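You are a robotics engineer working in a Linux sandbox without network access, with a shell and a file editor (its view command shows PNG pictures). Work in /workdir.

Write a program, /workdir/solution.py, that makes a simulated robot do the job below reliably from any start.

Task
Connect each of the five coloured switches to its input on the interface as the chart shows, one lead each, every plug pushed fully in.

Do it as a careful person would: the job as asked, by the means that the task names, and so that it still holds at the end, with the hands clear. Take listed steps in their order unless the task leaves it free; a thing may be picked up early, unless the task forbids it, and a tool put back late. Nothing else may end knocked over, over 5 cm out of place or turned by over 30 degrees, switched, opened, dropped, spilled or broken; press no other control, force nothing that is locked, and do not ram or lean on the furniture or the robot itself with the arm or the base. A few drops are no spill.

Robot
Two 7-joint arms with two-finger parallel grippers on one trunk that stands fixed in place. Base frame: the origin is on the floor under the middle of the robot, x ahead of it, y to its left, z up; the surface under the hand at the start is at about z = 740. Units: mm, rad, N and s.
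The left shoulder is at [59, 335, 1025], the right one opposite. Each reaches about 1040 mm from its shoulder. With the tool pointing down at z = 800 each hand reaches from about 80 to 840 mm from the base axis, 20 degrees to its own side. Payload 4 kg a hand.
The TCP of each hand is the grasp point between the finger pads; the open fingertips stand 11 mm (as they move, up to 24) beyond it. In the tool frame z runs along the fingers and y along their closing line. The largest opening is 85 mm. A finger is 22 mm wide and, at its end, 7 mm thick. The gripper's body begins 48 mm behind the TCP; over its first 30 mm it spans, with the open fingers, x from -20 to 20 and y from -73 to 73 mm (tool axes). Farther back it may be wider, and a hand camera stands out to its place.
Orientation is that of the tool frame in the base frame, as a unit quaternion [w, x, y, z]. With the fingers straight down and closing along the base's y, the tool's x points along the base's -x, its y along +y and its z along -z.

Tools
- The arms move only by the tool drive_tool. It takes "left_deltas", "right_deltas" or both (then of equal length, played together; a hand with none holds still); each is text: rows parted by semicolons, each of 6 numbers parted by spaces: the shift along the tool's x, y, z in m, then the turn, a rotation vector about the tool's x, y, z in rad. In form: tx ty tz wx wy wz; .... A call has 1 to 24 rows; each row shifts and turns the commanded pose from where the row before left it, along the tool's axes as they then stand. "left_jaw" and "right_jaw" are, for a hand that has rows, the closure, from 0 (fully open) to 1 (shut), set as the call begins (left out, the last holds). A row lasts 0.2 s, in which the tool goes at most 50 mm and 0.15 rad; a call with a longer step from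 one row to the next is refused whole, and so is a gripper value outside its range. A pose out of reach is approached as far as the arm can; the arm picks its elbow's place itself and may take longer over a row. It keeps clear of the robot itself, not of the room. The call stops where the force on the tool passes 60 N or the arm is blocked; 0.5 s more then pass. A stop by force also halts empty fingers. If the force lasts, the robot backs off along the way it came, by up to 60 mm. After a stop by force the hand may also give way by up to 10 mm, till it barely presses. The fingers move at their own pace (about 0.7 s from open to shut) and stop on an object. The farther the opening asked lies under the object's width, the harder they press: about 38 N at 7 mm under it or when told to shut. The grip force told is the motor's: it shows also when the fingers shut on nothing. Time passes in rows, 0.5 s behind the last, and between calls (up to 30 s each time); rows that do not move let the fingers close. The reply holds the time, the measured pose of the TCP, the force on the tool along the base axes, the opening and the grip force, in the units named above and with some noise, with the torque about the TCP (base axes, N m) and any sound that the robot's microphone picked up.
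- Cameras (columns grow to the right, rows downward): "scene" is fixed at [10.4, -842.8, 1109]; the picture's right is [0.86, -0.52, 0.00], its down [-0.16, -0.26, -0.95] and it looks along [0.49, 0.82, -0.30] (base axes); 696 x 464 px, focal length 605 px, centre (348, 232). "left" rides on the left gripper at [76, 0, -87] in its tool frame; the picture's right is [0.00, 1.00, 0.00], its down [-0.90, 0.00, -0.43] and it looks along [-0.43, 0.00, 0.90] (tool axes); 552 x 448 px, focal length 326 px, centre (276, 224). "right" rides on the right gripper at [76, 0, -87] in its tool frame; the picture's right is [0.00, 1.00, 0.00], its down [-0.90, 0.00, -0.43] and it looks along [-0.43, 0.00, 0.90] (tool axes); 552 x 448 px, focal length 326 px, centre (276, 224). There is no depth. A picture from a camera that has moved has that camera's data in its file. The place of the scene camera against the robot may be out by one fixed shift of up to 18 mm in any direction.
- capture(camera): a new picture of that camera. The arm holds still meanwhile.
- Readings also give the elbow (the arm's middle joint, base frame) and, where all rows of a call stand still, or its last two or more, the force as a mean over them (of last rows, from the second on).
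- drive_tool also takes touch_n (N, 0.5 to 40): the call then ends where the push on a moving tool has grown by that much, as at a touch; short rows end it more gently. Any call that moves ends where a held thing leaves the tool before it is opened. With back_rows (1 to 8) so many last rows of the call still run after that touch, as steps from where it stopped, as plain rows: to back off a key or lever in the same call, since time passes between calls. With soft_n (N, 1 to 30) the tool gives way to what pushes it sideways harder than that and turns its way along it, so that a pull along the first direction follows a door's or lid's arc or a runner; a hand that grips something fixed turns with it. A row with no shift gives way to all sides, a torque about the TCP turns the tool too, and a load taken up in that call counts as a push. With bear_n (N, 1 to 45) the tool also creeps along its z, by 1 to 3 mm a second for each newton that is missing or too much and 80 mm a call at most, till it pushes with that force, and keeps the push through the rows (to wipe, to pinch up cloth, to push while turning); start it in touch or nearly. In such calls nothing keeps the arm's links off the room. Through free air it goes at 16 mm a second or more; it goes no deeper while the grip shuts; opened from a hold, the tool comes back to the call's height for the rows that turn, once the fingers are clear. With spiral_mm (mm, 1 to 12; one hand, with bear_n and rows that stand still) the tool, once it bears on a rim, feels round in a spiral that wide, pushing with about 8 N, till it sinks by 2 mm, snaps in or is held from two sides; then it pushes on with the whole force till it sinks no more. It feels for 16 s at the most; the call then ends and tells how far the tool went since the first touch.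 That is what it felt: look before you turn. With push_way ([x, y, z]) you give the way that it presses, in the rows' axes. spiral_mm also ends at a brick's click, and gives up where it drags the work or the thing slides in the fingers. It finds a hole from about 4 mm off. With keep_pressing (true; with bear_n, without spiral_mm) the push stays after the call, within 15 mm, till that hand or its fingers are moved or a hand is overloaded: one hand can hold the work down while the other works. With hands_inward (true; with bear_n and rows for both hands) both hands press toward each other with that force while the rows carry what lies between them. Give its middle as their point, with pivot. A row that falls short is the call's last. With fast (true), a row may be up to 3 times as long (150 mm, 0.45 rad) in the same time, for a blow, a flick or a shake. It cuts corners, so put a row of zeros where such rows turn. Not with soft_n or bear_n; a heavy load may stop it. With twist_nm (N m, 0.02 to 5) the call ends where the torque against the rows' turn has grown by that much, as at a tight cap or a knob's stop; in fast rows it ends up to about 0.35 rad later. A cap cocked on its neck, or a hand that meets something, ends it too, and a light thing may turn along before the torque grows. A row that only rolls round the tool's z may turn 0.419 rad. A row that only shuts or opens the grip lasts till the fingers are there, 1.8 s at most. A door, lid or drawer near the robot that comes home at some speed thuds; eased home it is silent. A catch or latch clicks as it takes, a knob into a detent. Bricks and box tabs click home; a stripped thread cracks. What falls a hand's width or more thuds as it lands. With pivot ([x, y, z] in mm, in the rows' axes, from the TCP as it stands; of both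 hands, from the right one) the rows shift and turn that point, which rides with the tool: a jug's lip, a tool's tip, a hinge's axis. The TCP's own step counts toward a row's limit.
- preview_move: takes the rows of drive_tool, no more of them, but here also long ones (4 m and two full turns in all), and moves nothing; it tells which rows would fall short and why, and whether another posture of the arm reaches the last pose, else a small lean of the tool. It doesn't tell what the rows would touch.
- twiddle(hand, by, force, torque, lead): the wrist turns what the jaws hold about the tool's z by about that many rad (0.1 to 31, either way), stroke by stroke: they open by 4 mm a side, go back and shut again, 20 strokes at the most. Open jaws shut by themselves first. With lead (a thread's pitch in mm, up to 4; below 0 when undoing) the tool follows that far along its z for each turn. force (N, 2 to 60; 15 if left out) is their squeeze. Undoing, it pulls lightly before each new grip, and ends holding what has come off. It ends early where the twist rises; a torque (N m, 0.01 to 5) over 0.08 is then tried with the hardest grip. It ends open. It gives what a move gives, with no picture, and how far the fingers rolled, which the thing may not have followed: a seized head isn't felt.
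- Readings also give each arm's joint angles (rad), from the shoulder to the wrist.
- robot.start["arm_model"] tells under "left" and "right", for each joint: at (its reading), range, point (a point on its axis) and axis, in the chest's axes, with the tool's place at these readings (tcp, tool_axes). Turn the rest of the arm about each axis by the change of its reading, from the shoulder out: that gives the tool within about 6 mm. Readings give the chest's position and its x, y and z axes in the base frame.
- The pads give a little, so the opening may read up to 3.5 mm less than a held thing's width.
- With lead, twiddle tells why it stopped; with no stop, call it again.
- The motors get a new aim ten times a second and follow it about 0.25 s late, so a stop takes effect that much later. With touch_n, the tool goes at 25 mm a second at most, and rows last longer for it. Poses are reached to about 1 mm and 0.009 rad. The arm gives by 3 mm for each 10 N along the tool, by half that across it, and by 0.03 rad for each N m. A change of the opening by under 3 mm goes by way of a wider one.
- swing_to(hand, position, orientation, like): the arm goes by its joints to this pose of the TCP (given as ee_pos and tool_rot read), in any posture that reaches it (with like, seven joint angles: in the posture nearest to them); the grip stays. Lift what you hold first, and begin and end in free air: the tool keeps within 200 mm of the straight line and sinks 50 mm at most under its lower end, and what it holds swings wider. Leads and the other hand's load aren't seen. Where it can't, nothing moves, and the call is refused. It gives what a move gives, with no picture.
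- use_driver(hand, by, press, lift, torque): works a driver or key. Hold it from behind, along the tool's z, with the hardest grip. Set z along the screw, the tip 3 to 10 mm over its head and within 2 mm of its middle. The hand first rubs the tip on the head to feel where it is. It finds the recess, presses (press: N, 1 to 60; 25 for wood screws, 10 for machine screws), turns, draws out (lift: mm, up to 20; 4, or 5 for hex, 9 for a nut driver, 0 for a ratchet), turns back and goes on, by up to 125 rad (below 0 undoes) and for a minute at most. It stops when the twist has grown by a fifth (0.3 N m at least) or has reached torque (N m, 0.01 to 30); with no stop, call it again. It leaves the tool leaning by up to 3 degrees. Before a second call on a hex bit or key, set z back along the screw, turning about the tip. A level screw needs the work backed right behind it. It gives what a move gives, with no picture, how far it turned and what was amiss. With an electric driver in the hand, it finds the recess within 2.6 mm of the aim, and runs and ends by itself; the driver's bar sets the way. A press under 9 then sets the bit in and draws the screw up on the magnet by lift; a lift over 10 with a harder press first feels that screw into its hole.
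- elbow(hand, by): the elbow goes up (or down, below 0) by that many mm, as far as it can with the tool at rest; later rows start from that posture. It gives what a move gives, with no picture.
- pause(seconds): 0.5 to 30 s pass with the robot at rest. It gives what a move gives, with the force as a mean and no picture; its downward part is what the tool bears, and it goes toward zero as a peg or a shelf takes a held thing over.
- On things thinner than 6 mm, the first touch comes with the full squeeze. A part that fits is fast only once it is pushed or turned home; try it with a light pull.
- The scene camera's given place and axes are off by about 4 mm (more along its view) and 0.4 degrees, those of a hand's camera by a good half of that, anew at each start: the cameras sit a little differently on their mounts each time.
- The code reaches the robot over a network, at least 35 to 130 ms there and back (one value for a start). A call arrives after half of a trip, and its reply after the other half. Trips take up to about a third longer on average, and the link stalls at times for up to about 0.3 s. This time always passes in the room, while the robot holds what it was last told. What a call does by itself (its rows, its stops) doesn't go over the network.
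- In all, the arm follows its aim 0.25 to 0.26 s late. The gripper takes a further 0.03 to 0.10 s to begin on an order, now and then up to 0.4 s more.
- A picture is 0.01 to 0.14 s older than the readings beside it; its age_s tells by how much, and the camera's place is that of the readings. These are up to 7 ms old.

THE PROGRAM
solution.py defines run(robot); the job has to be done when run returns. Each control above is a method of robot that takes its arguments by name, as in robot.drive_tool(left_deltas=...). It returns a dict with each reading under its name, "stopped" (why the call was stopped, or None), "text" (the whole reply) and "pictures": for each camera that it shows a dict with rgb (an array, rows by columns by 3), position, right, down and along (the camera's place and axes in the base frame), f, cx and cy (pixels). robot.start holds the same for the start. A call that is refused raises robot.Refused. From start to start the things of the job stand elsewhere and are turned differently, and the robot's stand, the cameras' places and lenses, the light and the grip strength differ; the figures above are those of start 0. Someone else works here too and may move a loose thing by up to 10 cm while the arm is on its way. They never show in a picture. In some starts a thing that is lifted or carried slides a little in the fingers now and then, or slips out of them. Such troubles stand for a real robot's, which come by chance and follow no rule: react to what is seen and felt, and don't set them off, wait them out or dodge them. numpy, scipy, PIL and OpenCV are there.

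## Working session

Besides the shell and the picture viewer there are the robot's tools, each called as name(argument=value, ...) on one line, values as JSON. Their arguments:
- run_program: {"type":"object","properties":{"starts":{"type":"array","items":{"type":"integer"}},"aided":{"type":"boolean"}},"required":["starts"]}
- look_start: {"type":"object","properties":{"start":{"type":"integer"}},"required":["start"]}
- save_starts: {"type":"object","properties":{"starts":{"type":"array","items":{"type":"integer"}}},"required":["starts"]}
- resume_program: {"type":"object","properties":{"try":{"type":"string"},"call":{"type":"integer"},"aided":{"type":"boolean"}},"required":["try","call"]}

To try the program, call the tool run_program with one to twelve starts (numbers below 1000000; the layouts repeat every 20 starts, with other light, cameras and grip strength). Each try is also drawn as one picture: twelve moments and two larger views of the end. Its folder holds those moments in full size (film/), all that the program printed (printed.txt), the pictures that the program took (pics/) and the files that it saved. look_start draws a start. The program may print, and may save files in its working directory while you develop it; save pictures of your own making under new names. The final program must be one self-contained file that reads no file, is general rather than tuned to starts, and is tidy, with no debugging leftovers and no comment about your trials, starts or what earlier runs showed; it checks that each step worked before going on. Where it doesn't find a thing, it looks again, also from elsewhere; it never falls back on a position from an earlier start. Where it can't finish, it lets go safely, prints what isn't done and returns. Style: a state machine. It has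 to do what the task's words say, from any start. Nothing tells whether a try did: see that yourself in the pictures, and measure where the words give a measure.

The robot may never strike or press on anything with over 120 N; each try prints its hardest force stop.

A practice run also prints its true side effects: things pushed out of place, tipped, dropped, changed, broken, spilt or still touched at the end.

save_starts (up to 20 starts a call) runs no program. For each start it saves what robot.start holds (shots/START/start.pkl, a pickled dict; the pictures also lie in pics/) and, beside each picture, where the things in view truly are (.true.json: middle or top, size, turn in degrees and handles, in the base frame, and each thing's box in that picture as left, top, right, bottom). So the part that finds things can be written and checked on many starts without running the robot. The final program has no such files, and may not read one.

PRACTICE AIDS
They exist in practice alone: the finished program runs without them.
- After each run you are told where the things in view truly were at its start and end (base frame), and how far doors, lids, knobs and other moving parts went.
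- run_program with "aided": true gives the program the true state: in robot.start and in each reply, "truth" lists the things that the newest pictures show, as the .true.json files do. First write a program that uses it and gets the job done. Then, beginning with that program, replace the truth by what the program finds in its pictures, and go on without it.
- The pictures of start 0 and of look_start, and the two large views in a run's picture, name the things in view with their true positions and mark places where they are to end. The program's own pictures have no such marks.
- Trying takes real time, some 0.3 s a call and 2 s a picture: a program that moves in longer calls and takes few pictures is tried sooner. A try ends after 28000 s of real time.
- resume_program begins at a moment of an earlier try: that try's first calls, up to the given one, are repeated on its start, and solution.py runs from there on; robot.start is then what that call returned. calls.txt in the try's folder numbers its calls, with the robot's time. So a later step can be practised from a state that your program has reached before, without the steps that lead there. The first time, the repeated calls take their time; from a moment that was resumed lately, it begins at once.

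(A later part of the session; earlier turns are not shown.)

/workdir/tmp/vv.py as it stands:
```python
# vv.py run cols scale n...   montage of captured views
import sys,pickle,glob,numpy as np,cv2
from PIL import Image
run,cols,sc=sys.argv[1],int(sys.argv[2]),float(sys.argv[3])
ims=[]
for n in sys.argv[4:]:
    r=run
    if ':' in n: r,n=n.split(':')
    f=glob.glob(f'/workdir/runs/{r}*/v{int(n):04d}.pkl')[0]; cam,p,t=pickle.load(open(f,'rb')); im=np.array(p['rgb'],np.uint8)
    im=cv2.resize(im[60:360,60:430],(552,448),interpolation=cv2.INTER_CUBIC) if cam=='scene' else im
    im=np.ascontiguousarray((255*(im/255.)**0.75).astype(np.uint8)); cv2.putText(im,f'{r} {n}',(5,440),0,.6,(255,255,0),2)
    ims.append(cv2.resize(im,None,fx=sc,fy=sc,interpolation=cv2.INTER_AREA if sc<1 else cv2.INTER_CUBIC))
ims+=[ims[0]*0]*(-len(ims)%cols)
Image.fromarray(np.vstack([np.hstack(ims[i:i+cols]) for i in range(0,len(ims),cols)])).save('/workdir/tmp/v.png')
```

run_program(starts=[160,161,162,163,164,167,169,171], aided=true)

```text
start 160: the program ran to its end; ended at 1042 s after 603 calls; force stops 0; side effects: none; picture: runs/037_start160/film.png
truly, at the start (base frame, mm): jack lead middle [585.0, 431.0, 742.0]; jack plug middle [467.0, 446.0, 746.0], turned 82.0 degrees; jack plug middle [469.0, 406.0, 746.0], turned 57.0 degrees; jack lead middle [392.0, 330.0, 742.0]; jack plug middle [278.0, 366.0, 746.0], turned 72.0 degrees; jack plug middle [273.0, 327.0, 746.0], turned 46.0 degrees; jack lead middle [428.0, 225.0, 742.0]; jack plug middle [317.0, 226.0, 746.0], turned 74.0 degrees; jack plug middle [313.0, 187.0, 746.0], turned 61.0 degrees; jack lead middle [375.0, -255.0, 742.0]; jack plug middle [262.0, -216.0, 746.0], turned 71.0 degrees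; jack plug middle [256.0, -255.0, 746.0], turned 53.0 degrees; jack lead middle [501.0, -473.0, 742.0]; jack plug middle [399.0, -411.0, 746.0], turned 58.0 degrees; jack plug middle [384.0, -448.0, 746.0], turned 33.0 degrees; white access switch middle [542.0, -190.0, 780.0], slid to -0.0 (shut 0.0, open 3.0)
truly, at the end (base frame, mm): jack lead middle [420.0, -16.0, 788.0]; jack plug middle [364.0, 60.0, 785.0], turned 153.0 degrees; jack plug middle [458.0, -20.0, 775.0], turned 123.0 degrees; jack lead middle [422.0, -40.0, 779.0]; jack plug middle [364.0, 20.0, 785.0], turned 149.0 degrees; jack plug middle [458.0, -105.0, 775.0], turned 107.0 degrees; jack lead middle [384.0, -138.0, 785.0]; jack plug middle [458.0, -190.0, 774.0], turned 3.0 degrees; jack plug middle [364.0, -20.0, 784.0], turned 179.0 degrees; jack lead middle [448.0, -16.0, 798.0]; jack plug middle [364.0, -60.0, 785.0], turned 178.0 degrees; jack plug middle [458.0, 65.0, 775.0], turned 126.0 degrees; jack lead middle [442.0, 17.0, 809.0]; jack plug middle [364.0, -100.0, 784.0], turned 179.0 degrees; jack plug middle [458.0, 150.0, 775.0], turned 121.0 degrees; white access switch middle [542.0, -190.0, 780.0], slid to -0.0 (shut 0.0, open 3.0)
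truly, parts that move: white access switch slides from 0 (shut) to 3 (open) mm: -0 at the start, -0 to -0 on the way, -0 at the end; green access switch slides from 0 (shut) to 3 (open) mm: -0 at the start, -0 to -0 on the way, -0 at the end; yellow access switch slides from 0 (shut) to 3 (open) mm: -0 at the start, -0 to -0 on the way, -0 at the end; blue access switch slides from 0 (shut) to 3 (open) mm: -0 at the start, -0 to -0 on the way, -0 at the end; red access switch slides from 0 (shut) to 3 (open) mm: -0 at the start, -0 to -0 on the way, -0 at the end
chart: {'green': 1, 'blue': 2, 'white': 3, 'yellow': 4, 'red': 5}
insert: the right hand does not hold the plug
hand_over: the left hand does not hold the plug
find_other_end: the loose end of the green lead cannot be picked up
all five switches are connected
seated 10 calls 599 real 1735

start 161: the program ran to its end; ended at 886 s after 485 calls; force stops 0; side effects: none; picture: runs/037_start161/film.png
truly, at the start (base frame, mm): jack lead middle [480.0, 496.0, 743.0]; jack plug middle [392.0, 577.0, 746.0], turned 56.0 degrees; jack plug middle [370.0, 544.0, 746.0], turned 55.0 degrees; jack lead middle [553.0, 465.0, 743.0]; jack plug middle [435.0, 448.0, 746.0], turned -88.0 degrees; jack plug middle [447.0, 409.0, 746.0], turned -67.0 degrees; jack lead middle [506.0, 317.0, 743.0]; jack plug middle [426.0, 303.0, 746.0], turned 44.0 degrees; jack plug middle [405.0, 269.0, 746.0], turned 19.0 degrees; jack lead middle [590.0, -248.0, 744.0]; jack plug middle [493.0, -176.0, 746.0], turned -126.0 degrees; jack plug middle [482.0, -205.0, 746.0], turned -121.0 degrees; jack lead middle [560.0, -233.0, 743.0]; jack plug middle [442.0, -254.0, 746.0], turned 106.0 degrees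; jack plug middle [457.0, -292.0, 746.0], turned -68.0 degrees; red access switch middle [592.0, 250.0, 780.0], slid to -0.0 (shut 0.0, open 3.0)
truly, at the end (base frame, mm): jack lead middle [465.0, 137.0, 788.0]; jack plug middle [508.0, 80.0, 775.0], turned -122.0 degrees; jack plug middle [414.0, 160.0, 785.0], turned -178.0 degrees; jack lead middle [496.0, 61.0, 800.0]; jack plug middle [508.0, -5.0, 775.0], turned -102.0 degrees; jack plug middle [414.0, 120.0, 785.0], turned -178.0 degrees; jack lead middle [468.0, 0.0, 789.0]; jack plug middle [508.0, -90.0, 775.0], turned 157.0 degrees; jack plug middle [414.0, 80.0, 784.0], turned 178.0 degrees; jack lead middle [446.0, 108.0, 818.0]; jack plug middle [508.0, 250.0, 775.0], turned -67.0 degrees; jack plug middle [414.0, 0.0, 785.0], turned 28.0 degrees; jack lead middle [441.0, 79.0, 810.0]; jack plug middle [414.0, 40.0, 785.0], turned 174.0 degrees; jack plug middle [508.0, 165.0, 774.0], turned 166.0 degrees; white access switch middle [592.0, -90.0, 780.0], slid to -0.0 (shut 0.0, open 3.0)
truly, parts that move: red access switch slides from 0 (shut) to 3 (open) mm: -0 at the start, -0 to -0 on the way, -0 at the end; blue access switch slides from 0 (shut) to 3 (open) mm: -0 at the start, -0 to -0 on the way, -0 at the end; yellow access switch slides from 0 (shut) to 3 (open) mm: -0 at the start, -0 to -0 on the way, -0 at the end; green access switch slides from 0 (shut) to 3 (open) mm: -0 at the start, -0 to -0 on the way, -0 at the end; white access switch slides from 0 (shut) to 3 (open) mm: -0 at the start, -0 to -0 on the way, -0 at the end
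chart: {'green': 1, 'blue': 2, 'white': 3, 'yellow': 4, 'red': 5}
lay_out: the right hand does not hold the plug
pick: the right hand does not hold the plug
all five switches are connected
seated 10 calls 481 real 1427

start 162: the program ran to its end; ended at 1095 s after 649 calls; force stops 1, the hardest at 60 N; side effects: none; picture: runs/037_start162/film.png
truly, at the start (base frame, mm): jack lead middle [422.0, 413.0, 742.0]; jack plug middle [316.0, 467.0, 746.0], turned 62.0 degrees; jack plug middle [304.0, 429.0, 746.0], turned 37.0 degrees; jack lead middle [447.0, 325.0, 742.0]; jack plug middle [343.0, 376.0, 746.0], turned 58.0 degrees; jack plug middle [327.0, 339.0, 746.0], turned 44.0 degrees; jack lead middle [627.0, 301.0, 742.0]; jack plug middle [509.0, 282.0, 746.0], turned 93.0 degrees; jack plug middle [522.0, 244.0, 746.0], turned 74.0 degrees; jack lead middle [572.0, -303.0, 743.0]; jack plug middle [453.0, -321.0, 746.0], turned 107.0 degrees; jack plug middle [467.0, -358.0, 746.0], turned -110.0 degrees; jack lead middle [484.0, -337.0, 742.0]; jack plug middle [374.0, -383.0, 746.0], turned 103.0 degrees; jack plug middle [395.0, -417.0, 746.0], turned -1.0 degrees; blue access switch middle [592.0, -105.0, 780.0], slid to -0.0 (shut 0.0, open 3.0)
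truly, at the end (base frame, mm): jack lead middle [450.0, 43.0, 808.0]; jack plug middle [508.0, -20.0, 775.0], turned -131.0 degrees; jack plug middle [414.0, 60.0, 785.0], turned -180.0 degrees; jack lead middle [462.0, -133.0, 780.0]; jack plug middle [508.0, -190.0, 775.0], turned -4.0 degrees; jack plug middle [414.0, -20.0, 785.0], turned 178.0 degrees; jack lead middle [453.0, -25.0, 806.0]; jack plug middle [414.0, 20.0, 785.0], turned 178.0 degrees; jack plug middle [508.0, -105.0, 775.0], turned 164.0 degrees; jack lead middle [463.0, 20.0, 814.0]; jack plug middle [414.0, -100.0, 785.0], turned -67.0 degrees; jack plug middle [508.0, 150.0, 775.0], turned 65.0 degrees; jack lead middle [486.0, -18.0, 798.0]; jack plug middle [414.0, -60.0, 785.0], turned 177.0 degrees; jack plug middle [508.0, 65.0, 775.0], turned 85.0 degrees; red access switch middle [592.0, 150.0, 780.0], slid to -0.0 (shut 0.0, open 3.0)
truly, parts that move: blue access switch slides from 0 (shut) to 3 (open) mm: -0 at the start, -0 to -0 on the way, -0 at the end; green access switch slides from 0 (shut) to 3 (open) mm: -0 at the start, -0 to -0 on the way, -0 at the end; yellow access switch slides from 0 (shut) to 3 (open) mm: -0 at the start, -0 to -0 on the way, -0 at the end; white access switch slides from 0 (shut) to 3 (open) mm: -0 at the start, -0 to -0 on the way, -0 at the end; red access switch slides from 0 (shut) to 3 (open) mm: -0 at the start, -0 to -0 on the way, -0 at the end
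chart: {'green': 1, 'blue': 2, 'white': 3, 'yellow': 4, 'red': 5}
hand_over: the right hand does not hold the plug
pick: the right hand does not hold the plug
pick: the right hand does not hold the plug
pick: the right hand does not hold the plug
pick: the right hand does not hold the plug
pick: the right hand does not hold the plug
pick: the right hand does not hold the plug
choose_lead: no free lead was found
choose_lead: no free lead was found
all five switches are connected
seated 10 calls 645 real 1685

start 163: the program ran to its end; ended at 1102 s after 597 calls; force stops 0; side effects: none; picture: runs/037_start163/film.png
truly, at the start (base frame, mm): jack lead middle [509.0, 561.0, 742.0]; jack plug middle [390.0, 556.0, 746.0], turned 92.0 degrees; jack plug middle [399.0, 517.0, 746.0], turned 67.0 degrees; jack lead middle [535.0, 455.0, 742.0]; jack plug middle [416.0, 442.0, 746.0], turned 95.0 degrees; jack plug middle [427.0, 404.0, 746.0], turned 70.0 degrees; jack lead middle [408.0, 338.0, 742.0]; jack plug middle [304.0, 390.0, 746.0], turned 58.0 degrees; jack plug middle [288.0, 354.0, 746.0], turned 43.0 degrees; jack lead middle [457.0, -160.0, 742.0]; jack plug middle [355.0, -98.0, 746.0], turned 78.0 degrees; jack plug middle [359.0, -138.0, 746.0], turned 75.0 degrees; jack lead middle [391.0, -271.0, 742.0]; jack plug middle [273.0, -254.0, 746.0], turned 81.0 degrees; jack plug middle [274.0, -294.0, 746.0], turned 56.0 degrees; blue access switch middle [542.0, -5.0, 780.0], slid to -0.0 (shut 0.0, open 3.0)
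truly, at the end (base frame, mm): jack lead middle [420.0, 37.0, 790.0]; jack plug middle [458.0, -5.0, 775.0], turned -126.0 degrees; jack plug middle [364.0, 120.0, 785.0], turned 177.0 degrees; jack lead middle [385.0, 57.0, 804.0]; jack plug middle [364.0, 160.0, 785.0], turned -179.0 degrees; jack plug middle [458.0, 80.0, 775.0], turned 108.0 degrees; jack lead middle [408.0, -16.0, 788.0]; jack plug middle [458.0, -90.0, 775.0], turned -125.0 degrees; jack plug middle [364.0, 80.0, 785.0], turned 177.0 degrees; jack lead middle [367.0, 130.0, 855.0]; jack plug middle [458.0, 165.0, 774.0], turned -171.0 degrees; jack plug middle [364.0, 40.0, 785.0], turned -179.0 degrees; jack lead middle [432.0, 131.0, 793.0]; jack plug middle [364.0, 0.0, 785.0], turned 179.0 degrees; jack plug middle [458.0, 250.0, 775.0], turned -22.0 degrees; white access switch middle [542.0, -90.0, 780.0], slid to -0.0 (shut 0.0, open 3.0)
truly, parts that move: blue access switch slides from 0 (shut) to 3 (open) mm: -0 at the start, -0 to -0 on the way, -0 at the end; yellow access switch slides from 0 (shut) to 3 (open) mm: -0 at the start, -0 to -0 on the way, -0 at the end; red access switch slides from 0 (shut) to 3 (open) mm: -0 at the start, -0 to -0 on the way, -0 at the end; white access switch slides from 0 (shut) to 3 (open) mm: -0 at the start, -0 to -0 on the way, -0 at the end; green access switch slides from 0 (shut) to 3 (open) mm: -0 at the start, -0 to -0 on the way, -0 at the end
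chart: {'green': 1, 'blue': 2, 'white': 3, 'yellow': 4, 'red': 5}
lay_out: the left hand does not hold the plug
measure: the held plug was not made out
all five switches are connected
seated 10 calls 593 real 1900

start 164: the program ran to its end; ended at 1043 s after 603 calls; force stops 0; side effects: none; picture: runs/037_start164/film.png
truly, at the start (base frame, mm): jack lead middle [378.0, 440.0, 742.0]; jack plug middle [259.0, 433.0, 746.0], turned 93.0 degrees; jack plug middle [268.0, 394.0, 746.0], turned 67.0 degrees; jack lead middle [529.0, 333.0, 742.0]; jack plug middle [412.0, 354.0, 746.0], turned 80.0 degrees; jack plug middle [412.0, 314.0, 746.0], turned 54.0 degrees; jack lead middle [435.0, 214.0, 743.0]; jack plug middle [385.0, 181.0, 746.0], turned 41.0 degrees; jack plug middle [363.0, 147.0, 746.0], turned 22.0 degrees; jack lead middle [522.0, -266.0, 744.0]; jack plug middle [400.0, -265.0, 746.0], turned 104.0 degrees; jack plug middle [418.0, -301.0, 746.0], turned 107.0 degrees; jack lead middle [544.0, -307.0, 742.0]; jack plug middle [437.0, -360.0, 746.0], turned 116.0 degrees; jack plug middle [461.0, -393.0, 746.0], turned 90.0 degrees; red access switch middle [542.0, 150.0, 780.0], slid to -0.0 (shut 0.0, open 3.0)
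truly, at the end (base frame, mm): jack lead middle [432.0, 2.0, 793.0]; jack plug middle [458.0, -20.0, 775.0], turned -126.0 degrees; jack plug middle [364.0, 60.0, 785.0], turned 179.0 degrees; jack lead middle [430.0, -58.0, 791.0]; jack plug middle [458.0, -105.0, 775.0], turned -126.0 degrees; jack plug middle [364.0, 20.0, 785.0], turned 178.0 degrees; jack lead middle [394.0, -106.0, 796.0]; jack plug middle [364.0, -20.0, 784.0], turned 169.0 degrees; jack plug middle [458.0, -190.0, 775.0], turned 37.0 degrees; jack lead middle [457.0, 7.0, 795.0]; jack plug middle [364.0, -60.0, 785.0], turned 133.0 degrees; jack plug middle [458.0, 65.0, 775.0], turned 84.0 degrees; jack lead middle [433.0, 15.0, 812.0]; jack plug middle [364.0, -100.0, 785.0], turned 179.0 degrees; jack plug middle [458.0, 150.0, 774.0], turned 168.0 degrees; red access switch middle [542.0, 150.0, 780.0], slid to -0.0 (shut 0.0, open 3.0)
truly, parts that move: red access switch slides from 0 (shut) to 3 (open) mm: -0 at the start, -0 to -0 on the way, -0 at the end; blue access switch slides from 0 (shut) to 3 (open) mm: -0 at the start, -0 to -0 on the way, -0 at the end; green access switch slides from 0 (shut) to 3 (open) mm: -0 at the start, -0 to -0 on the way, -0 at the end; yellow access switch slides from 0 (shut) to 3 (open) mm: -0 at the start, -0 to -0 on the way, -0 at the end; white access switch slides from 0 (shut) to 3 (open) mm: -0 at the start, -0 to -0 on the way, -0 at the end
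chart: {'green': 1, 'blue': 2, 'white': 3, 'yellow': 4, 'red': 5}
measure: the held plug was not made out
hand_over: the right hand does not hold the plug
find_other_end: the loose end of the yellow lead cannot be picked up
all five switches are connected
seated 10 calls 599 real 1766

start 167: the program ran to its end; ended at 1138 s after 623 calls; force stops 0; side effects: none; picture: runs/037_start167/film.png
truly, at the start (base frame, mm): jack lead middle [397.0, 525.0, 742.0]; jack plug middle [282.0, 490.0, 746.0], turned 106.0 degrees; jack plug middle [300.0, 454.0, 746.0], turned 81.0 degrees; jack lead middle [379.0, 305.0, 742.0]; jack plug middle [259.0, 302.0, 746.0], turned 88.0 degrees; jack plug middle [267.0, 263.0, 746.0], turned 62.0 degrees; jack lead middle [472.0, 315.0, 743.0]; jack plug middle [363.0, 267.0, 746.0], turned -52.0 degrees; jack plug middle [385.0, 233.0, 746.0], turned -50.0 degrees; jack lead middle [391.0, -237.0, 742.0]; jack lead middle [538.0, -318.0, 742.0]; jack plug middle [418.0, -316.0, 746.0], turned 88.0 degrees; jack plug middle [424.0, -355.0, 746.0], turned 63.0 degrees; blue access switch middle [542.0, -55.0, 780.0], slid to -0.0 (shut 0.0, open 3.0); green access switch middle [542.0, 30.0, 780.0], slid to -0.0 (shut 0.0, open 3.0); white access switch middle [542.0, -140.0, 780.0], slid to -0.0 (shut 0.0, open 3.0)
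truly, at the end (base frame, mm): jack lead middle [375.0, 28.0, 807.0]; jack plug middle [364.0, 110.0, 785.0], turned 179.0 degrees; jack plug middle [458.0, 30.0, 775.0], turned 60.0 degrees; jack lead middle [432.0, -6.0, 790.0]; jack plug middle [458.0, -55.0, 775.0], turned -130.0 degrees; jack plug middle [364.0, 70.0, 785.0], turned 178.0 degrees; jack lead middle [446.0, -37.0, 782.0]; jack plug middle [458.0, -140.0, 775.0], turned 150.0 degrees; jack plug middle [364.0, 30.0, 785.0], turned 92.0 degrees; jack lead middle [435.0, 67.0, 807.0]; jack plug middle [364.0, -50.0, 785.0], turned 180.0 degrees; jack plug middle [458.0, 200.0, 775.0], turned 120.0 degrees; jack lead middle [388.0, 31.0, 810.0]; jack plug middle [458.0, 115.0, 775.0], turned -101.0 degrees; jack plug middle [364.0, -10.0, 785.0], turned -152.0 degrees; white access switch middle [542.0, -140.0, 780.0], slid to -0.0 (shut 0.0, open 3.0)
truly, parts that move: blue access switch slides from 0 (shut) to 3 (open) mm: -0 at the start, -0 to -0 on the way, -0 at the end; green access switch slides from 0 (shut) to 3 (open) mm: -0 at the start, -0 to -0 on the way, -0 at the end; white access switch slides from 0 (shut) to 3 (open) mm: -0 at the start, -0 to -0 on the way, -0 at the end; yellow access switch slides from 0 (shut) to 3 (open) mm: -0 at the start, -0 to -0 on the way, -0 at the end; red access switch slides from 0 (shut) to 3 (open) mm: -0 at the start, -0 to -0 on the way, -0 at the end
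chart: {'green': 1, 'blue': 2, 'white': 3, 'yellow': 4, 'red': 5}
measure: the held plug was not made out
pick: the plug is no longer where it was
find_other_end: the loose end of the white lead cannot be picked up
insert: the left hand does not hold the plug
all five switches are connected
seated 10 calls 619 real 1915

start 169: the program ran to its end; ended at 989 s after 559 calls; force stops 0; side effects: none; picture: runs/037_start169/film.png
truly, at the start (base frame, mm): jack lead middle [518.0, 579.0, 742.0]; jack plug middle [399.0, 566.0, 746.0], turned 96.0 degrees; jack plug middle [410.0, 527.0, 746.0], turned 70.0 degrees; jack lead middle [494.0, 330.0, 742.0]; jack plug middle [376.0, 351.0, 746.0], turned 79.0 degrees; jack plug middle [376.0, 311.0, 746.0], turned 56.0 degrees; jack lead middle [558.0, 330.0, 744.0]; jack plug middle [461.0, 287.0, 746.0], turned 91.0 degrees; jack plug middle [470.0, 248.0, 746.0], turned 84.0 degrees; jack lead middle [511.0, -225.0, 742.0]; jack plug middle [395.0, -195.0, 746.0], turned 75.0 degrees; jack plug middle [392.0, -235.0, 746.0], turned 50.0 degrees; jack lead middle [662.0, -290.0, 742.0]; jack plug middle [545.0, -267.0, 746.0], turned 78.0 degrees; jack plug middle [544.0, -307.0, 746.0], turned 53.0 degrees; red access switch middle [642.0, 250.0, 780.0], slid to -0.0 (shut 0.0, open 3.0)
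truly, at the end (base frame, mm): jack lead middle [539.0, 149.0, 804.0]; jack plug middle [558.0, 80.0, 775.0], turned 79.0 degrees; jack plug middle [464.0, 160.0, 785.0], turned -180.0 degrees; jack lead middle [541.0, 60.0, 794.0]; jack plug middle [558.0, -5.0, 775.0], turned -119.0 degrees; jack plug middle [464.0, 120.0, 785.0], turned -169.0 degrees; jack lead middle [522.0, 25.0, 809.0]; jack plug middle [464.0, 80.0, 785.0], turned 169.0 degrees; jack plug middle [558.0, -90.0, 775.0], turned 155.0 degrees; jack lead middle [522.0, 99.0, 806.0]; jack plug middle [464.0, 40.0, 785.0], turned 179.0 degrees; jack plug middle [558.0, 165.0, 775.0], turned 167.0 degrees; jack lead middle [495.0, 110.0, 821.0]; jack plug middle [558.0, 250.0, 775.0], turned -86.0 degrees; jack plug middle [464.0, 0.0, 785.0], turned 12.0 degrees; white access switch middle [642.0, -90.0, 780.0], slid to -0.0 (shut 0.0, open 3.0)
truly, parts that move: red access switch slides from 0 (shut) to 3 (open) mm: -0 at the start, -0 to -0 on the way, -0 at the end; blue access switch slides from 0 (shut) to 3 (open) mm: -0 at the start, -0 to -0 on the way, -0 at the end; yellow access switch slides from 0 (shut) to 3 (open) mm: -0 at the start, -0 to -0 on the way, -0 at the end; white access switch slides from 0 (shut) to 3 (open) mm: -0 at the start, -0 to -0 on the way, -0 at the end; green access switch slides from 0 (shut) to 3 (open) mm: -0 at the start, -0 to -0 on the way, -0 at the end
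chart: {'green': 1, 'blue': 2, 'white': 3, 'yellow': 4, 'red': 5}
hand_over: the left hand does not hold the plug
hand_over: the right hand does not hold the plug
pick: the plug is no longer where it was
all five switches are connected
seated 10 calls 555 real 1553

start 171: the program ran to its end; ended at 1017 s after 557 calls; force stops 0; side effects: none; picture: runs/037_start171/film.png
truly, at the start (base frame, mm): jack lead middle [490.0, 519.0, 742.0]; jack plug middle [372.0, 500.0, 746.0], turned 98.0 degrees; jack plug middle [385.0, 463.0, 746.0], turned 73.0 degrees; jack lead middle [497.0, 398.0, 742.0]; jack plug middle [379.0, 415.0, 746.0], turned 81.0 degrees; jack plug middle [380.0, 375.0, 746.0], turned 56.0 degrees; jack lead middle [475.0, 275.0, 742.0]; jack plug middle [365.0, 281.0, 746.0], turned 69.0 degrees; jack plug middle [358.0, 242.0, 746.0], turned 57.0 degrees; jack lead middle [576.0, -272.0, 743.0]; jack plug middle [469.0, -215.0, 746.0], turned 65.0 degrees; jack plug middle [460.0, -255.0, 746.0], turned -109.0 degrees; jack lead middle [536.0, -340.0, 743.0]; jack plug middle [423.0, -379.0, 746.0], turned 118.0 degrees; jack plug middle [442.0, -413.0, 746.0], turned 119.0 degrees; blue access switch middle [592.0, -55.0, 780.0], slid to -0.0 (shut 0.0, open 3.0)
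truly, at the end (base frame, mm): jack lead middle [464.0, 91.0, 789.0]; jack plug middle [508.0, 30.0, 775.0], turned -131.0 degrees; jack plug middle [414.0, 110.0, 785.0], turned -174.0 degrees; jack lead middle [501.0, 19.0, 795.0]; jack plug middle [508.0, -55.0, 775.0], turned -23.0 degrees; jack plug middle [414.0, 70.0, 785.0], turned 177.0 degrees; jack lead middle [486.0, -66.0, 799.0]; jack plug middle [508.0, -140.0, 775.0], turned 164.0 degrees; jack plug middle [414.0, 30.0, 785.0], turned -172.0 degrees; jack lead middle [467.0, 35.0, 803.0]; jack plug middle [508.0, 115.0, 775.0], turned -173.0 degrees; jack plug middle [414.0, -10.0, 785.0], turned -170.0 degrees; jack lead middle [489.0, 70.0, 812.0]; jack plug middle [508.0, 200.0, 775.0], turned -86.0 degrees; jack plug middle [414.0, -50.0, 785.0], turned -44.0 degrees; white access switch middle [592.0, -140.0, 780.0], slid to -0.0 (shut 0.0, open 3.0)
truly, parts that move: blue access switch slides from 0 (shut) to 3 (open) mm: -0 at the start, -0 to -0 on the way, -0 at the end; green access switch slides from 0 (shut) to 3 (open) mm: -0 at the start, -0 to -0 on the way, -0 at the end; yellow access switch slides from 0 (shut) to 3 (open) mm: -0 at the start, -0 to -0 on the way, -0 at the end; white access switch slides from 0 (shut) to 3 (open) mm: -0 at the start, -0 to -0 on the way, -0 at the end; red access switch slides from 0 (shut) to 3 (open) mm: -0 at the start, -0 to -0 on the way, -0 at the end
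chart: {'green': 1, 'blue': 2, 'white': 3, 'yellow': 4, 'red': 5}
hand_over: the left hand does not hold the plug
hand_over: the right hand does not hold the plug
pick: the plug is no longer where it was
all five switches are connected
seated 10 calls 553 real 1605
```

```bash
cd /workdir && python tmp/s3.py 037_start162; grep -n "force on the tool\|DROP" runs/037_start162/log.txt | cut -c1-250
```

```text
## 037_start162
CHOOSE@19 white/in@23 t0c.44 hand@38 t0c.71 inse@49 push[0.3 0.3 0.3]-6.1 H1.1g7.5
FIND_O@63 white/sw@67 t1c.45 hand@77 t8c.72 inse@88 push[-0.1 -0.2 0.7]-12.6 H1.3g7.5
CHOOSE@104 blue/in@108 t0c.50 hand@123 t1c.72 inse@134 push[0.1 -0.2 0.7]-5.8 H1.4g7.8
FIND_O@149 blue/sw@153 t0c.46 hand@163 t1c.72 inse@174 push[0.3 -0.2 -0.1]-6.5 H1.3g7.6
CHOOSE@190 green/in@196 t0c.53 hand@210 t1c.71 inse@221 push[0.8 -0.3 0.3]-6.3 H1.2g7.5
FIND_O@236 green/sw@240 t0c.45 hand@250 t1c.73 inse@260 push[-0.1 -0.6 0.9]-6.2 H1.3g7.8
CHOOSE@274 yellow/in@282 t0c.54 hand@297 t0c.68 inse@307 push[-0. -0.1 0.8]-5.8 H0.9g7.3
FIND_O@322 yellow/sw@326 t0c.54 hand@335 !!t [ 379.1 -103.4  946.2] t12c.49 t12c.50 inse@348 push[0.8 -1. 0.8]-13.7 H1.7g8.6
CHOOSE@363 red/in@367 t0c.51 hand@381 !!ht [ 378.3 -142.8  933.4] !!'the right hand does not hold the plug') RECOVE@385
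CHOOSE@391 red/in@395 t0c.44 !!'the right hand does not hold the plug') RECOVE@404
CHOOSE@409 red/in@413 t1c.42 !!'the right hand does not hold the plug') RECOVE@422
CHOOSE@427 red/in@431 t0c.47 !!'the right hand does not hold the plug') RECOVE@440
CHOOSE@445 red/in@449 t6c.43 <[454] force on the tool passed its limit at 60 N > !!'the right hand does not hold the plug') RECOVE@457
CHOOSE@462 red/in@466 t0c.49 !!'the right hand does not hold the plug') RECOVE@475
CHOOSE@480 red/in@484 t1c.48 !!'the right hand does not hold the plug') RECOVE@492
CHOOSE@497 !!'no free lead was found') RECOVE@505
CHOOSE@509 !!'no free lead was found') RECOVE@529
CHOOSE@555 red/in@559 t1c.50 hand@574 t6c.70 inse@584 push[0.1 -0.2 0.7]-5.9 H1.3g7.6
FIND_O@599 red/sw@603 t1c.45 hand@613 t2c.73 inse@623 push[0.5 -0.6 0.4]-6.1 H1.4g7.6
INSPEC@638 PUT_DO@643
38:  [30] t52 l [315.9 343.7 763.7] F [-0.1  0.3  0.1] gap 25.6 0 q [-0.2  0.6 -0.2  2.5  0.6  0.1 -0.1] {'touch_n': 3} stopped in row 5 (left hand): the force on the tool changed by as much as was asked; the commanded pose now li 
95:  [74] t136 l [420.8 234.9 763.8] F [0.2 0.6 0.8] gap 26.3 0 q [-0.1  0.7 -0.5  2.1  0.7  0.5  0.3] {'touch_n': 3} stopped in row 5 (left hand): the force on the tool changed by as much as was asked; the commanded pose now li 
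148:  [115] t203 l [497.9 277.9 763.9] F [1.5 0.4 0.5] gap 26.3 0 q [-0.1  0.7 -0.3  1.9  0.4  0.6 -0.8] {'touch_n': 3} stopped in row 5 (left hand): the force on the tool changed by as much as was asked; the commanded pose now li 
206:  [160] t283 l [417.5 254.6 763.7] F [-0.7  0.8  1.1] gap 26.4 0 q [-0.2  0.7 -0.5  2.1  0.7  0.5  0.5] {'touch_n': 3} stopped in row 5 (left hand): the force on the tool changed by as much as was asked; the commanded pose now li 
260:  [202] t353 l [293.9 433.  764.1] F [0.  1.7 0.6] gap 26.3 0 q [-0.7  0.6 -0.4  2.4  0.9  0.3 -0.2] {'touch_n': 3} stopped in row 5 (left hand): the force on the tool changed by as much as was asked; the commanded pose now li 
318:  [247] t436 l [425.2 277.1 763.8] F [-0.7  0.   0.8] gap 26.4 0 q [ 0.1  0.6 -0.   2.1  0.1  0.4  1.2] {'touch_n': 3} stopped in row 5 (left hand): the force on the tool changed by as much as was asked; the commanded pose now li 
372:  [289] t508 r [ 364.9 -386.8  764. ] F [0.1 0.  1.4] gap 25.6 0 q [-0.2  0.6 -0.1  2.3  0.1  0.3  0.6] {'touch_n': 3} stopped in row 5 (right hand): the force on the tool changed by as much as was asked; the commanded pose now l 
442:  !! DROP left [ 379.1 -103.4  946.2]
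483:  [373] t657 r [ 439.7 -324.   764. ] F [-0.9 -0.1  0.7] gap 26.3 0 q [-0.1  0.7 -0.1  2.1  0.2  0.4  0.2] {'touch_n': 3} stopped in row 5 (right hand): the force on the tool changed by as much as was asked; the commanded pose now l 
495:  !! DROP right [ 378.3 -142.8  933.4]
522:  [402] t707 r [ 429.3 -323.4  775.5] F [-0.2  0.1  3. ] gap 25.8 0 q [-0.3  0.7 -0.5  2.1  0.6  0.5  1.3] {'touch_n': 3} stopped in row 2 (right hand): the force on the tool changed by as much as was asked; the commanded pose now l 
547:  [420] t730 r [ 442.1 -314.   775.7] F [ 0.1 -0.8  2.7] gap 25.9 0 q [-0.2  0.6 -0.3  2.1  0.3  0.5  0.6] {'touch_n': 3} stopped in row 2 (right hand): the force on the tool changed by as much as was asked; the commanded pose now l 
572:  [438] t750 r [ 429.1 -323.   775.4] F [-0.9 -0.5  3. ] gap 26.1 0 q [-0.3  0.6 -0.4  2.1  0.5  0.5  1.4] {'touch_n': 3} stopped in row 2 (right hand): the force on the tool changed by as much as was asked; the commanded pose now l 
595:  [454] t771 r [ 442.1 -314.9  775.4] F [-0.7 -1.1  2.1] gap 26.0 0 q [-0.1  0.6 -0.2  2.1  0.2  0.5  0.7]  stopped in row 3 (right hand): the force on the tool passed its limit at 60 N (the readings are from after the 
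596:  [455] t772 r [ 442.  -315.   775.3] F [-1.1 -0.2  0.1] gap 26.0 0 q [-0.1  0.6 -0.2  2.1  0.2  0.5  0.7] {'touch_n': 3} stopped in row 2 (right hand): the force on the tool changed by as much as was asked; the commanded pose now l 
621:  [473] t793 r [ 430.8 -326.7  775.4] F [-1.1 -1.5  1.7] gap 26.1 0 q [-0.2  0.6 -0.3  2.1  0.4  0.5  1.5] {'touch_n': 3} stopped in row 3 (right hand): the force on the tool changed by as much as was asked; the commanded pose now l 
645:  [490] t815 r [ 445.  -311.8  775.4] F [-0.5  0.6  1. ] gap 25.7 0 q [-0.1  0.6 -0.1  2.   0.2  0.5  0.7] {'touch_n': 3} stopped in row 2 (right hand): the force on the tool changed by as much as was asked; the commanded pose now l 
712:  [548] t912 r [ 397.  -248.6  763.7] F [ 0.   0.3 -0.3] gap 26.1 0 q [ 0.2  0.6 -0.1  2.2  0.1  0.3 -1.5] {'touch_n': 3} stopped in row 5 (right hand): the force on the tool changed by as much as was asked; the commanded pose now l 
734:  [565] t951 r [ 494.2 -315.1  763.7] F [ 0.7  0.  -1. ] gap 26.2 0 q [-0.4  0.8 -0.6  1.9  0.8  0.7  1.7] {'touch_n': 3} stopped in row 5 (right hand): the force on the tool changed by as much as was asked; the commanded pose now l 
792:  [610] t1035 r [ 381.4 -288.8  763.9] F [0.4 0.8 0.5] gap 26.3 0 q [-0.3  0.7 -0.5  2.2  0.8  0.4  0.6] {'touch_n': 3} stopped in row 5 (right hand): the force on the tool changed by as much as was asked; the commanded pose now l 
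```

```bash
cd /workdir && sed -n '510,528p;586,600p;660,720p' runs/037_start162/log.txt | sed -E 's/q \[[^]]*\]//' | cut -c1-200; python tmp/vv.py 037_start162 3 1 397 399 417 451 453 $(awk '/== fetch/{f=1} f&&/capture/{gsub(/[][]/,"",$1); print $1}' runs/037_start162/log.txt | sed -n 4p)
```

```text
== clear_socket @393 real 1092 red input held (array([-0.1, -0. , 19. ]), np.float64(-89.8)) spot [ 414.3 -340.   746. ]
  [394] t698 r [ 414.3 -155.3  913.5] F [-0.1 -0.2 -0.9] gap 25.8 0    
  [395] capture right
  cable None
== pick @395 real 1096 red input held (array([-0.1, -0. , 19. ]), np.float64(-89.8)) spot [ 414.3 -340.   746. ]
  [396] t699 r [ 489.6 -351.2  898.7] F [-1.   0.2  0.2] gap 25.8 0    
  [397] capture right
  [398] t702 r [ 431.  -324.9  839.5] F [ 0.3  0.1 -0.4] gap 25.8 0    
  [399] capture right
  fit [ 428.8 -322.7  745.8] yaw -70 rise -0.3 moved [-0.1 -0.  -0.2] turned 0.3 c [0.58, 0.44]
  [400] t705 r [ 430.5 -323.8  775.5] F [-1.8 -0.6  4.8] gap 25.8 0    
  [401] t706 r [ 430.1 -323.3  775.3] F [-0.4 -0.4  8.9] gap 25.8 1    
  [402] t707 r [ 429.3 -323.4  775.5] F [-0.2  0.1  3. ] gap 25.8 0  {'touch_n': 3} stopped in row 2 (right hand): the force on the tool changed by as much as was asked; the commanded pose now l 
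  [403] t707 r [ 429.  -323.5  775.7] F [ 0.2 -0.1  1. ] gap 25.8 0    
  [404] t709 r [ 429.2 -323.6  776.7] F [ 0.1 -0.4 -0.4] gap 0.3 22    
  !! Trouble('the right hand does not hold the plug')
== recover @404 real 1113 red input held (array([-0.1, -0. , 19. ]), np.float64(-89.8)) spot [ 414.3 -340.   746. ]
  [405] t710 l [ 439.7  310.5 1020.4] F [ 0.3  0.3 -0.5] gap 25.9 0    
  [406] t710 l [ 438.7  310.6 1019.7] F [-0.8  0.3  0.4] gap 25.9 0    
  [448] t762 r [ 415.1 -156.   914.9] F [ 0.1 -0.2  0.4] gap 26.0 0    
  [449] capture right
  cable None
== pick @449 real 1187 red input held (array([-0.1, -0. , 19. ]), np.float64(-89.8)) spot [ 414.3 -340.   746. ]
  [450] t764 r [ 460.4 -377.4  898.5] F [-0.6 -0.1  0.6] gap 26.0 0    
  [451] capture right
  [452] t768 r [ 443.6 -315.1  838. ] F [ 0.  -0.8  0.2] gap 26.0 0    
  [453] capture right
  fit [ 442.9 -313.8  743.1] yaw -126 rise -6.0 moved [-1.1  0.  -2.9] turned 6.3 c [0.54, 0.43]
  [454] t771 r [ 442.1 -314.9  775.4] F [-0.7 -1.1  2.1] gap 26.0 0   stopped in row 3 (right hand): the force on the tool passed its limit at 60 N (the readings are from after the 
  [455] t772 r [ 442.  -315.   775.3] F [-1.1 -0.2  0.1] gap 26.0 0  {'touch_n': 3} stopped in row 2 (right hand): the force on the tool changed by as much as was asked; the commanded pose now l 
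  [456] t772 r [ 441.6 -316.1  776.7] F [ 0.8 -0.5  0.3] gap 26.0 0    
  [457] t774 r [ 441.4 -315.3  775.6] F [-0.1  0.9  0.1] gap 0.2 23    
  !! Trouble('the right hand does not hold the plug')
== recover @457 real 1204 red input held (array([-0.1, -0. , 19. ]), np.float64(-89.8)) spot [ 414.3 -340.   746. ]
  [502] t831 l [ 459.8  302.  1039.8] F [ 0.4 -0.6  0.1] gap 25.9 0    
  [503] capture left
  [504] t834 l [ 432.8  538.3 1040.4] F [1.  0.1 0. ] gap 25.9 0    
  [505] capture left
  !! Trouble('no free lead was found')
== recover @505 real 1286 red input held (array([-0.1, -0. , 19. ]), np.float64(-89.8)) spot [ 414.3 -340.   746. ]
  [506] t837 r [ 434.8 -576.8 1039.9] F [ 0.7 -1.  -0.6] gap 26.1 0    
  [507] t839 r [ 443.5 -350.9 1018.4] F [-0.3 -0.3 -0.5] gap 26.1 0    
  [508] t840 l [ 434.5  538.  1039.7] F [-0.1 -1.1  0.1] gap 25.9 0    
  [509] t841 l [ 440.1  310.3 1022.1] F [-0.2 -0.3  0.2] gap 25.9 0    
== choose_lead @509 real 1291 red input held (array([-0.1, -0. , 19. ]), np.float64(-89.8)) spot [ 414.3 -340.   746. ]
  [510] t842 l [ 458.3  286.9 1039.4] F [-0.4 -0.3 -0.2] gap 25.9 0    
  [511] capture left
  [512] t846 l [ 434.8  523.3 1041.3] F [ 0.4 -0.4  0.5] gap 25.9 0    
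  [513] capture left
  [514] t849 l [ 371.8   62.3 1041.2] F [-0.2  0.2 -0.8] gap 25.9 0    
  [515] capture left
  [516] t854 l [ 613.2  419.8 1041. ] F [-0.4  0.4 -0.4] gap 25.9 0    
  [517] capture left
  [518] t857 l [ 415.4  675.5 1040. ] F [ 0.5  0.8 -0.7] gap 25.9 0    
  [519] capture left
  [520] t861 r [ 459.8 -328.2 1039.5] F [ 0.   0.  -0.1] gap 26.1 0    
  [521] capture right
  [522] t864 r [ 435.3 -563.7 1038.6] F [-0.3 -1.5  0.3] gap 26.1 0    
  [523] capture right
  [524] t869 r [ 392.3  -91.3 1047.8] F [-0.1 -1.1  0.5] gap 26.1 0    
  [525] capture right
  [526] t873 r [ 615.2 -458.5 1037.8] F [-0.7 -1.   1.2] gap 26.1 0    
  [527] capture right
  [528] t878 r [ 412.9 -714.3 1040.9] F [-0.7 -0.5  0.3] gap 26.1 0    
  [529] capture right
  !! Trouble('no free lead was found')
== recover @529 real 1344 red input held (array([-0.1, -0. , 19. ]), np.float64(-89.8)) spot [ 414.3 -340.   746. ]
  [530] t881 l [ 415.2  674.1 1040.1] F [-0.2 -0.2  0.5] gap 25.9 0    
  [531] t883 l [ 437.3  310.3 1020.3] F [-0.8 -0.8 -0.2] gap 25.9 0    
  [532] t884 r [ 413.9 -713.2 1039.7] F [ 0.6 -0.6  0.1] gap 26.1 0    
  [533] t886 r [ 443.  -351.  1019.9] F [ 0.1 -0.9 -0.1] gap 26.1 0    
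== fetch @533 real 1350 red input held (array([-0.1, -0. , 19. ]), np.float64(-89.8)) spot [ 414.3 -340.   746. ]
  [534] t887 l [ 382.4  126.7 1004.9] F [ 0.9 -0.4 -0.6] gap 25.9 0    
  [535] capture left
  [536] t891 l [434.9 357.9 997.2] F [ 1.  -0.6 -1. ] gap 25.9 0    
  [537] capture left
  [538] t893 l [ 438.7  308.7 1019.7] F [ 0.4 -0.1 -0.2] gap 25.9 0    
  [539] t896 r [ 403.9 -150.3 1000.5] F [ 1.5 -0.2 -0.7] gap 26.1 0    
  [540] capture right
  [541] t899 r [ 434.1 -398.7 1003.8] F [0.4 0.  0.5] gap 26.1 0    
  [542] capture right
  [543] t902 r [ 443.2 -349.7 1020.6] F [-0.6  0.7 -0.4] gap 26.1 0    
  [544] t906 r [ 408.8 -246.8  968.9] F [-0.9  0.  -0.6] gap 26.1 0    
  [545] t908 r [ 395.2 -249.2  839.8] F [-0.8  1.2  0. ] gap 26.1 0    
  [546] t909 r [ 394.8 -248.1  773.7] F [ 0.2 -0.4 -0.3] gap 26.1 0    
  [547] t910 r [ 397.  -249.3  773.9] F [ 0.1 -0.1 -0.4] gap 26.1 0    
  [548] t912 r [ 397.  -248.6  763.7] F [ 0.   0.3 -0.3] gap 26.1 0  {'touch_n': 3} stopped in row 5 (right hand): the force on the tool changed by as much as was asked; the commanded pose now l 
  [549] t913 r [ 397.  -248.6  763.7] F [-0.1  0.4 -0.1] gap 26.1 0    
  [550] t914 r [ 396.6 -248.4  764.8] F [ 0.6 -0.1 -0.2] gap 2.6 28    
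  [551] t916 r [ 396.2 -248.1  815.9] F [ 0.3  0.  -0.2] gap 2.6 28  {'touch_n': 4}  
  [552] t922 r [ 388.9 -363.4  841.2] F [ 0.   0.1 -0.1] gap 2.6 27  {'touch_n': 4}  
  [553] t927 r [ 383.2 -469.3  865.3] F [ 0.  -0.2 -0.3] gap 2.6 27  {'touch_n': 4}  
  [554] t928 r [ 383.8 -468.1  864.9] F [ 0.1  0.1 -0.4] gap 26.2 0    
  [555] t933 r [ 383.5 -468.3  970.7] F [ 0.2 -0.1 -0.6] gap 26.2 0  {'touch_n': 3}  
== choose_lead @555 real 1419 red input held (array([-0.1, -0. , 19. ]), np.float64(-89.8)) spot [ 414.3 -340.   746. ]
```

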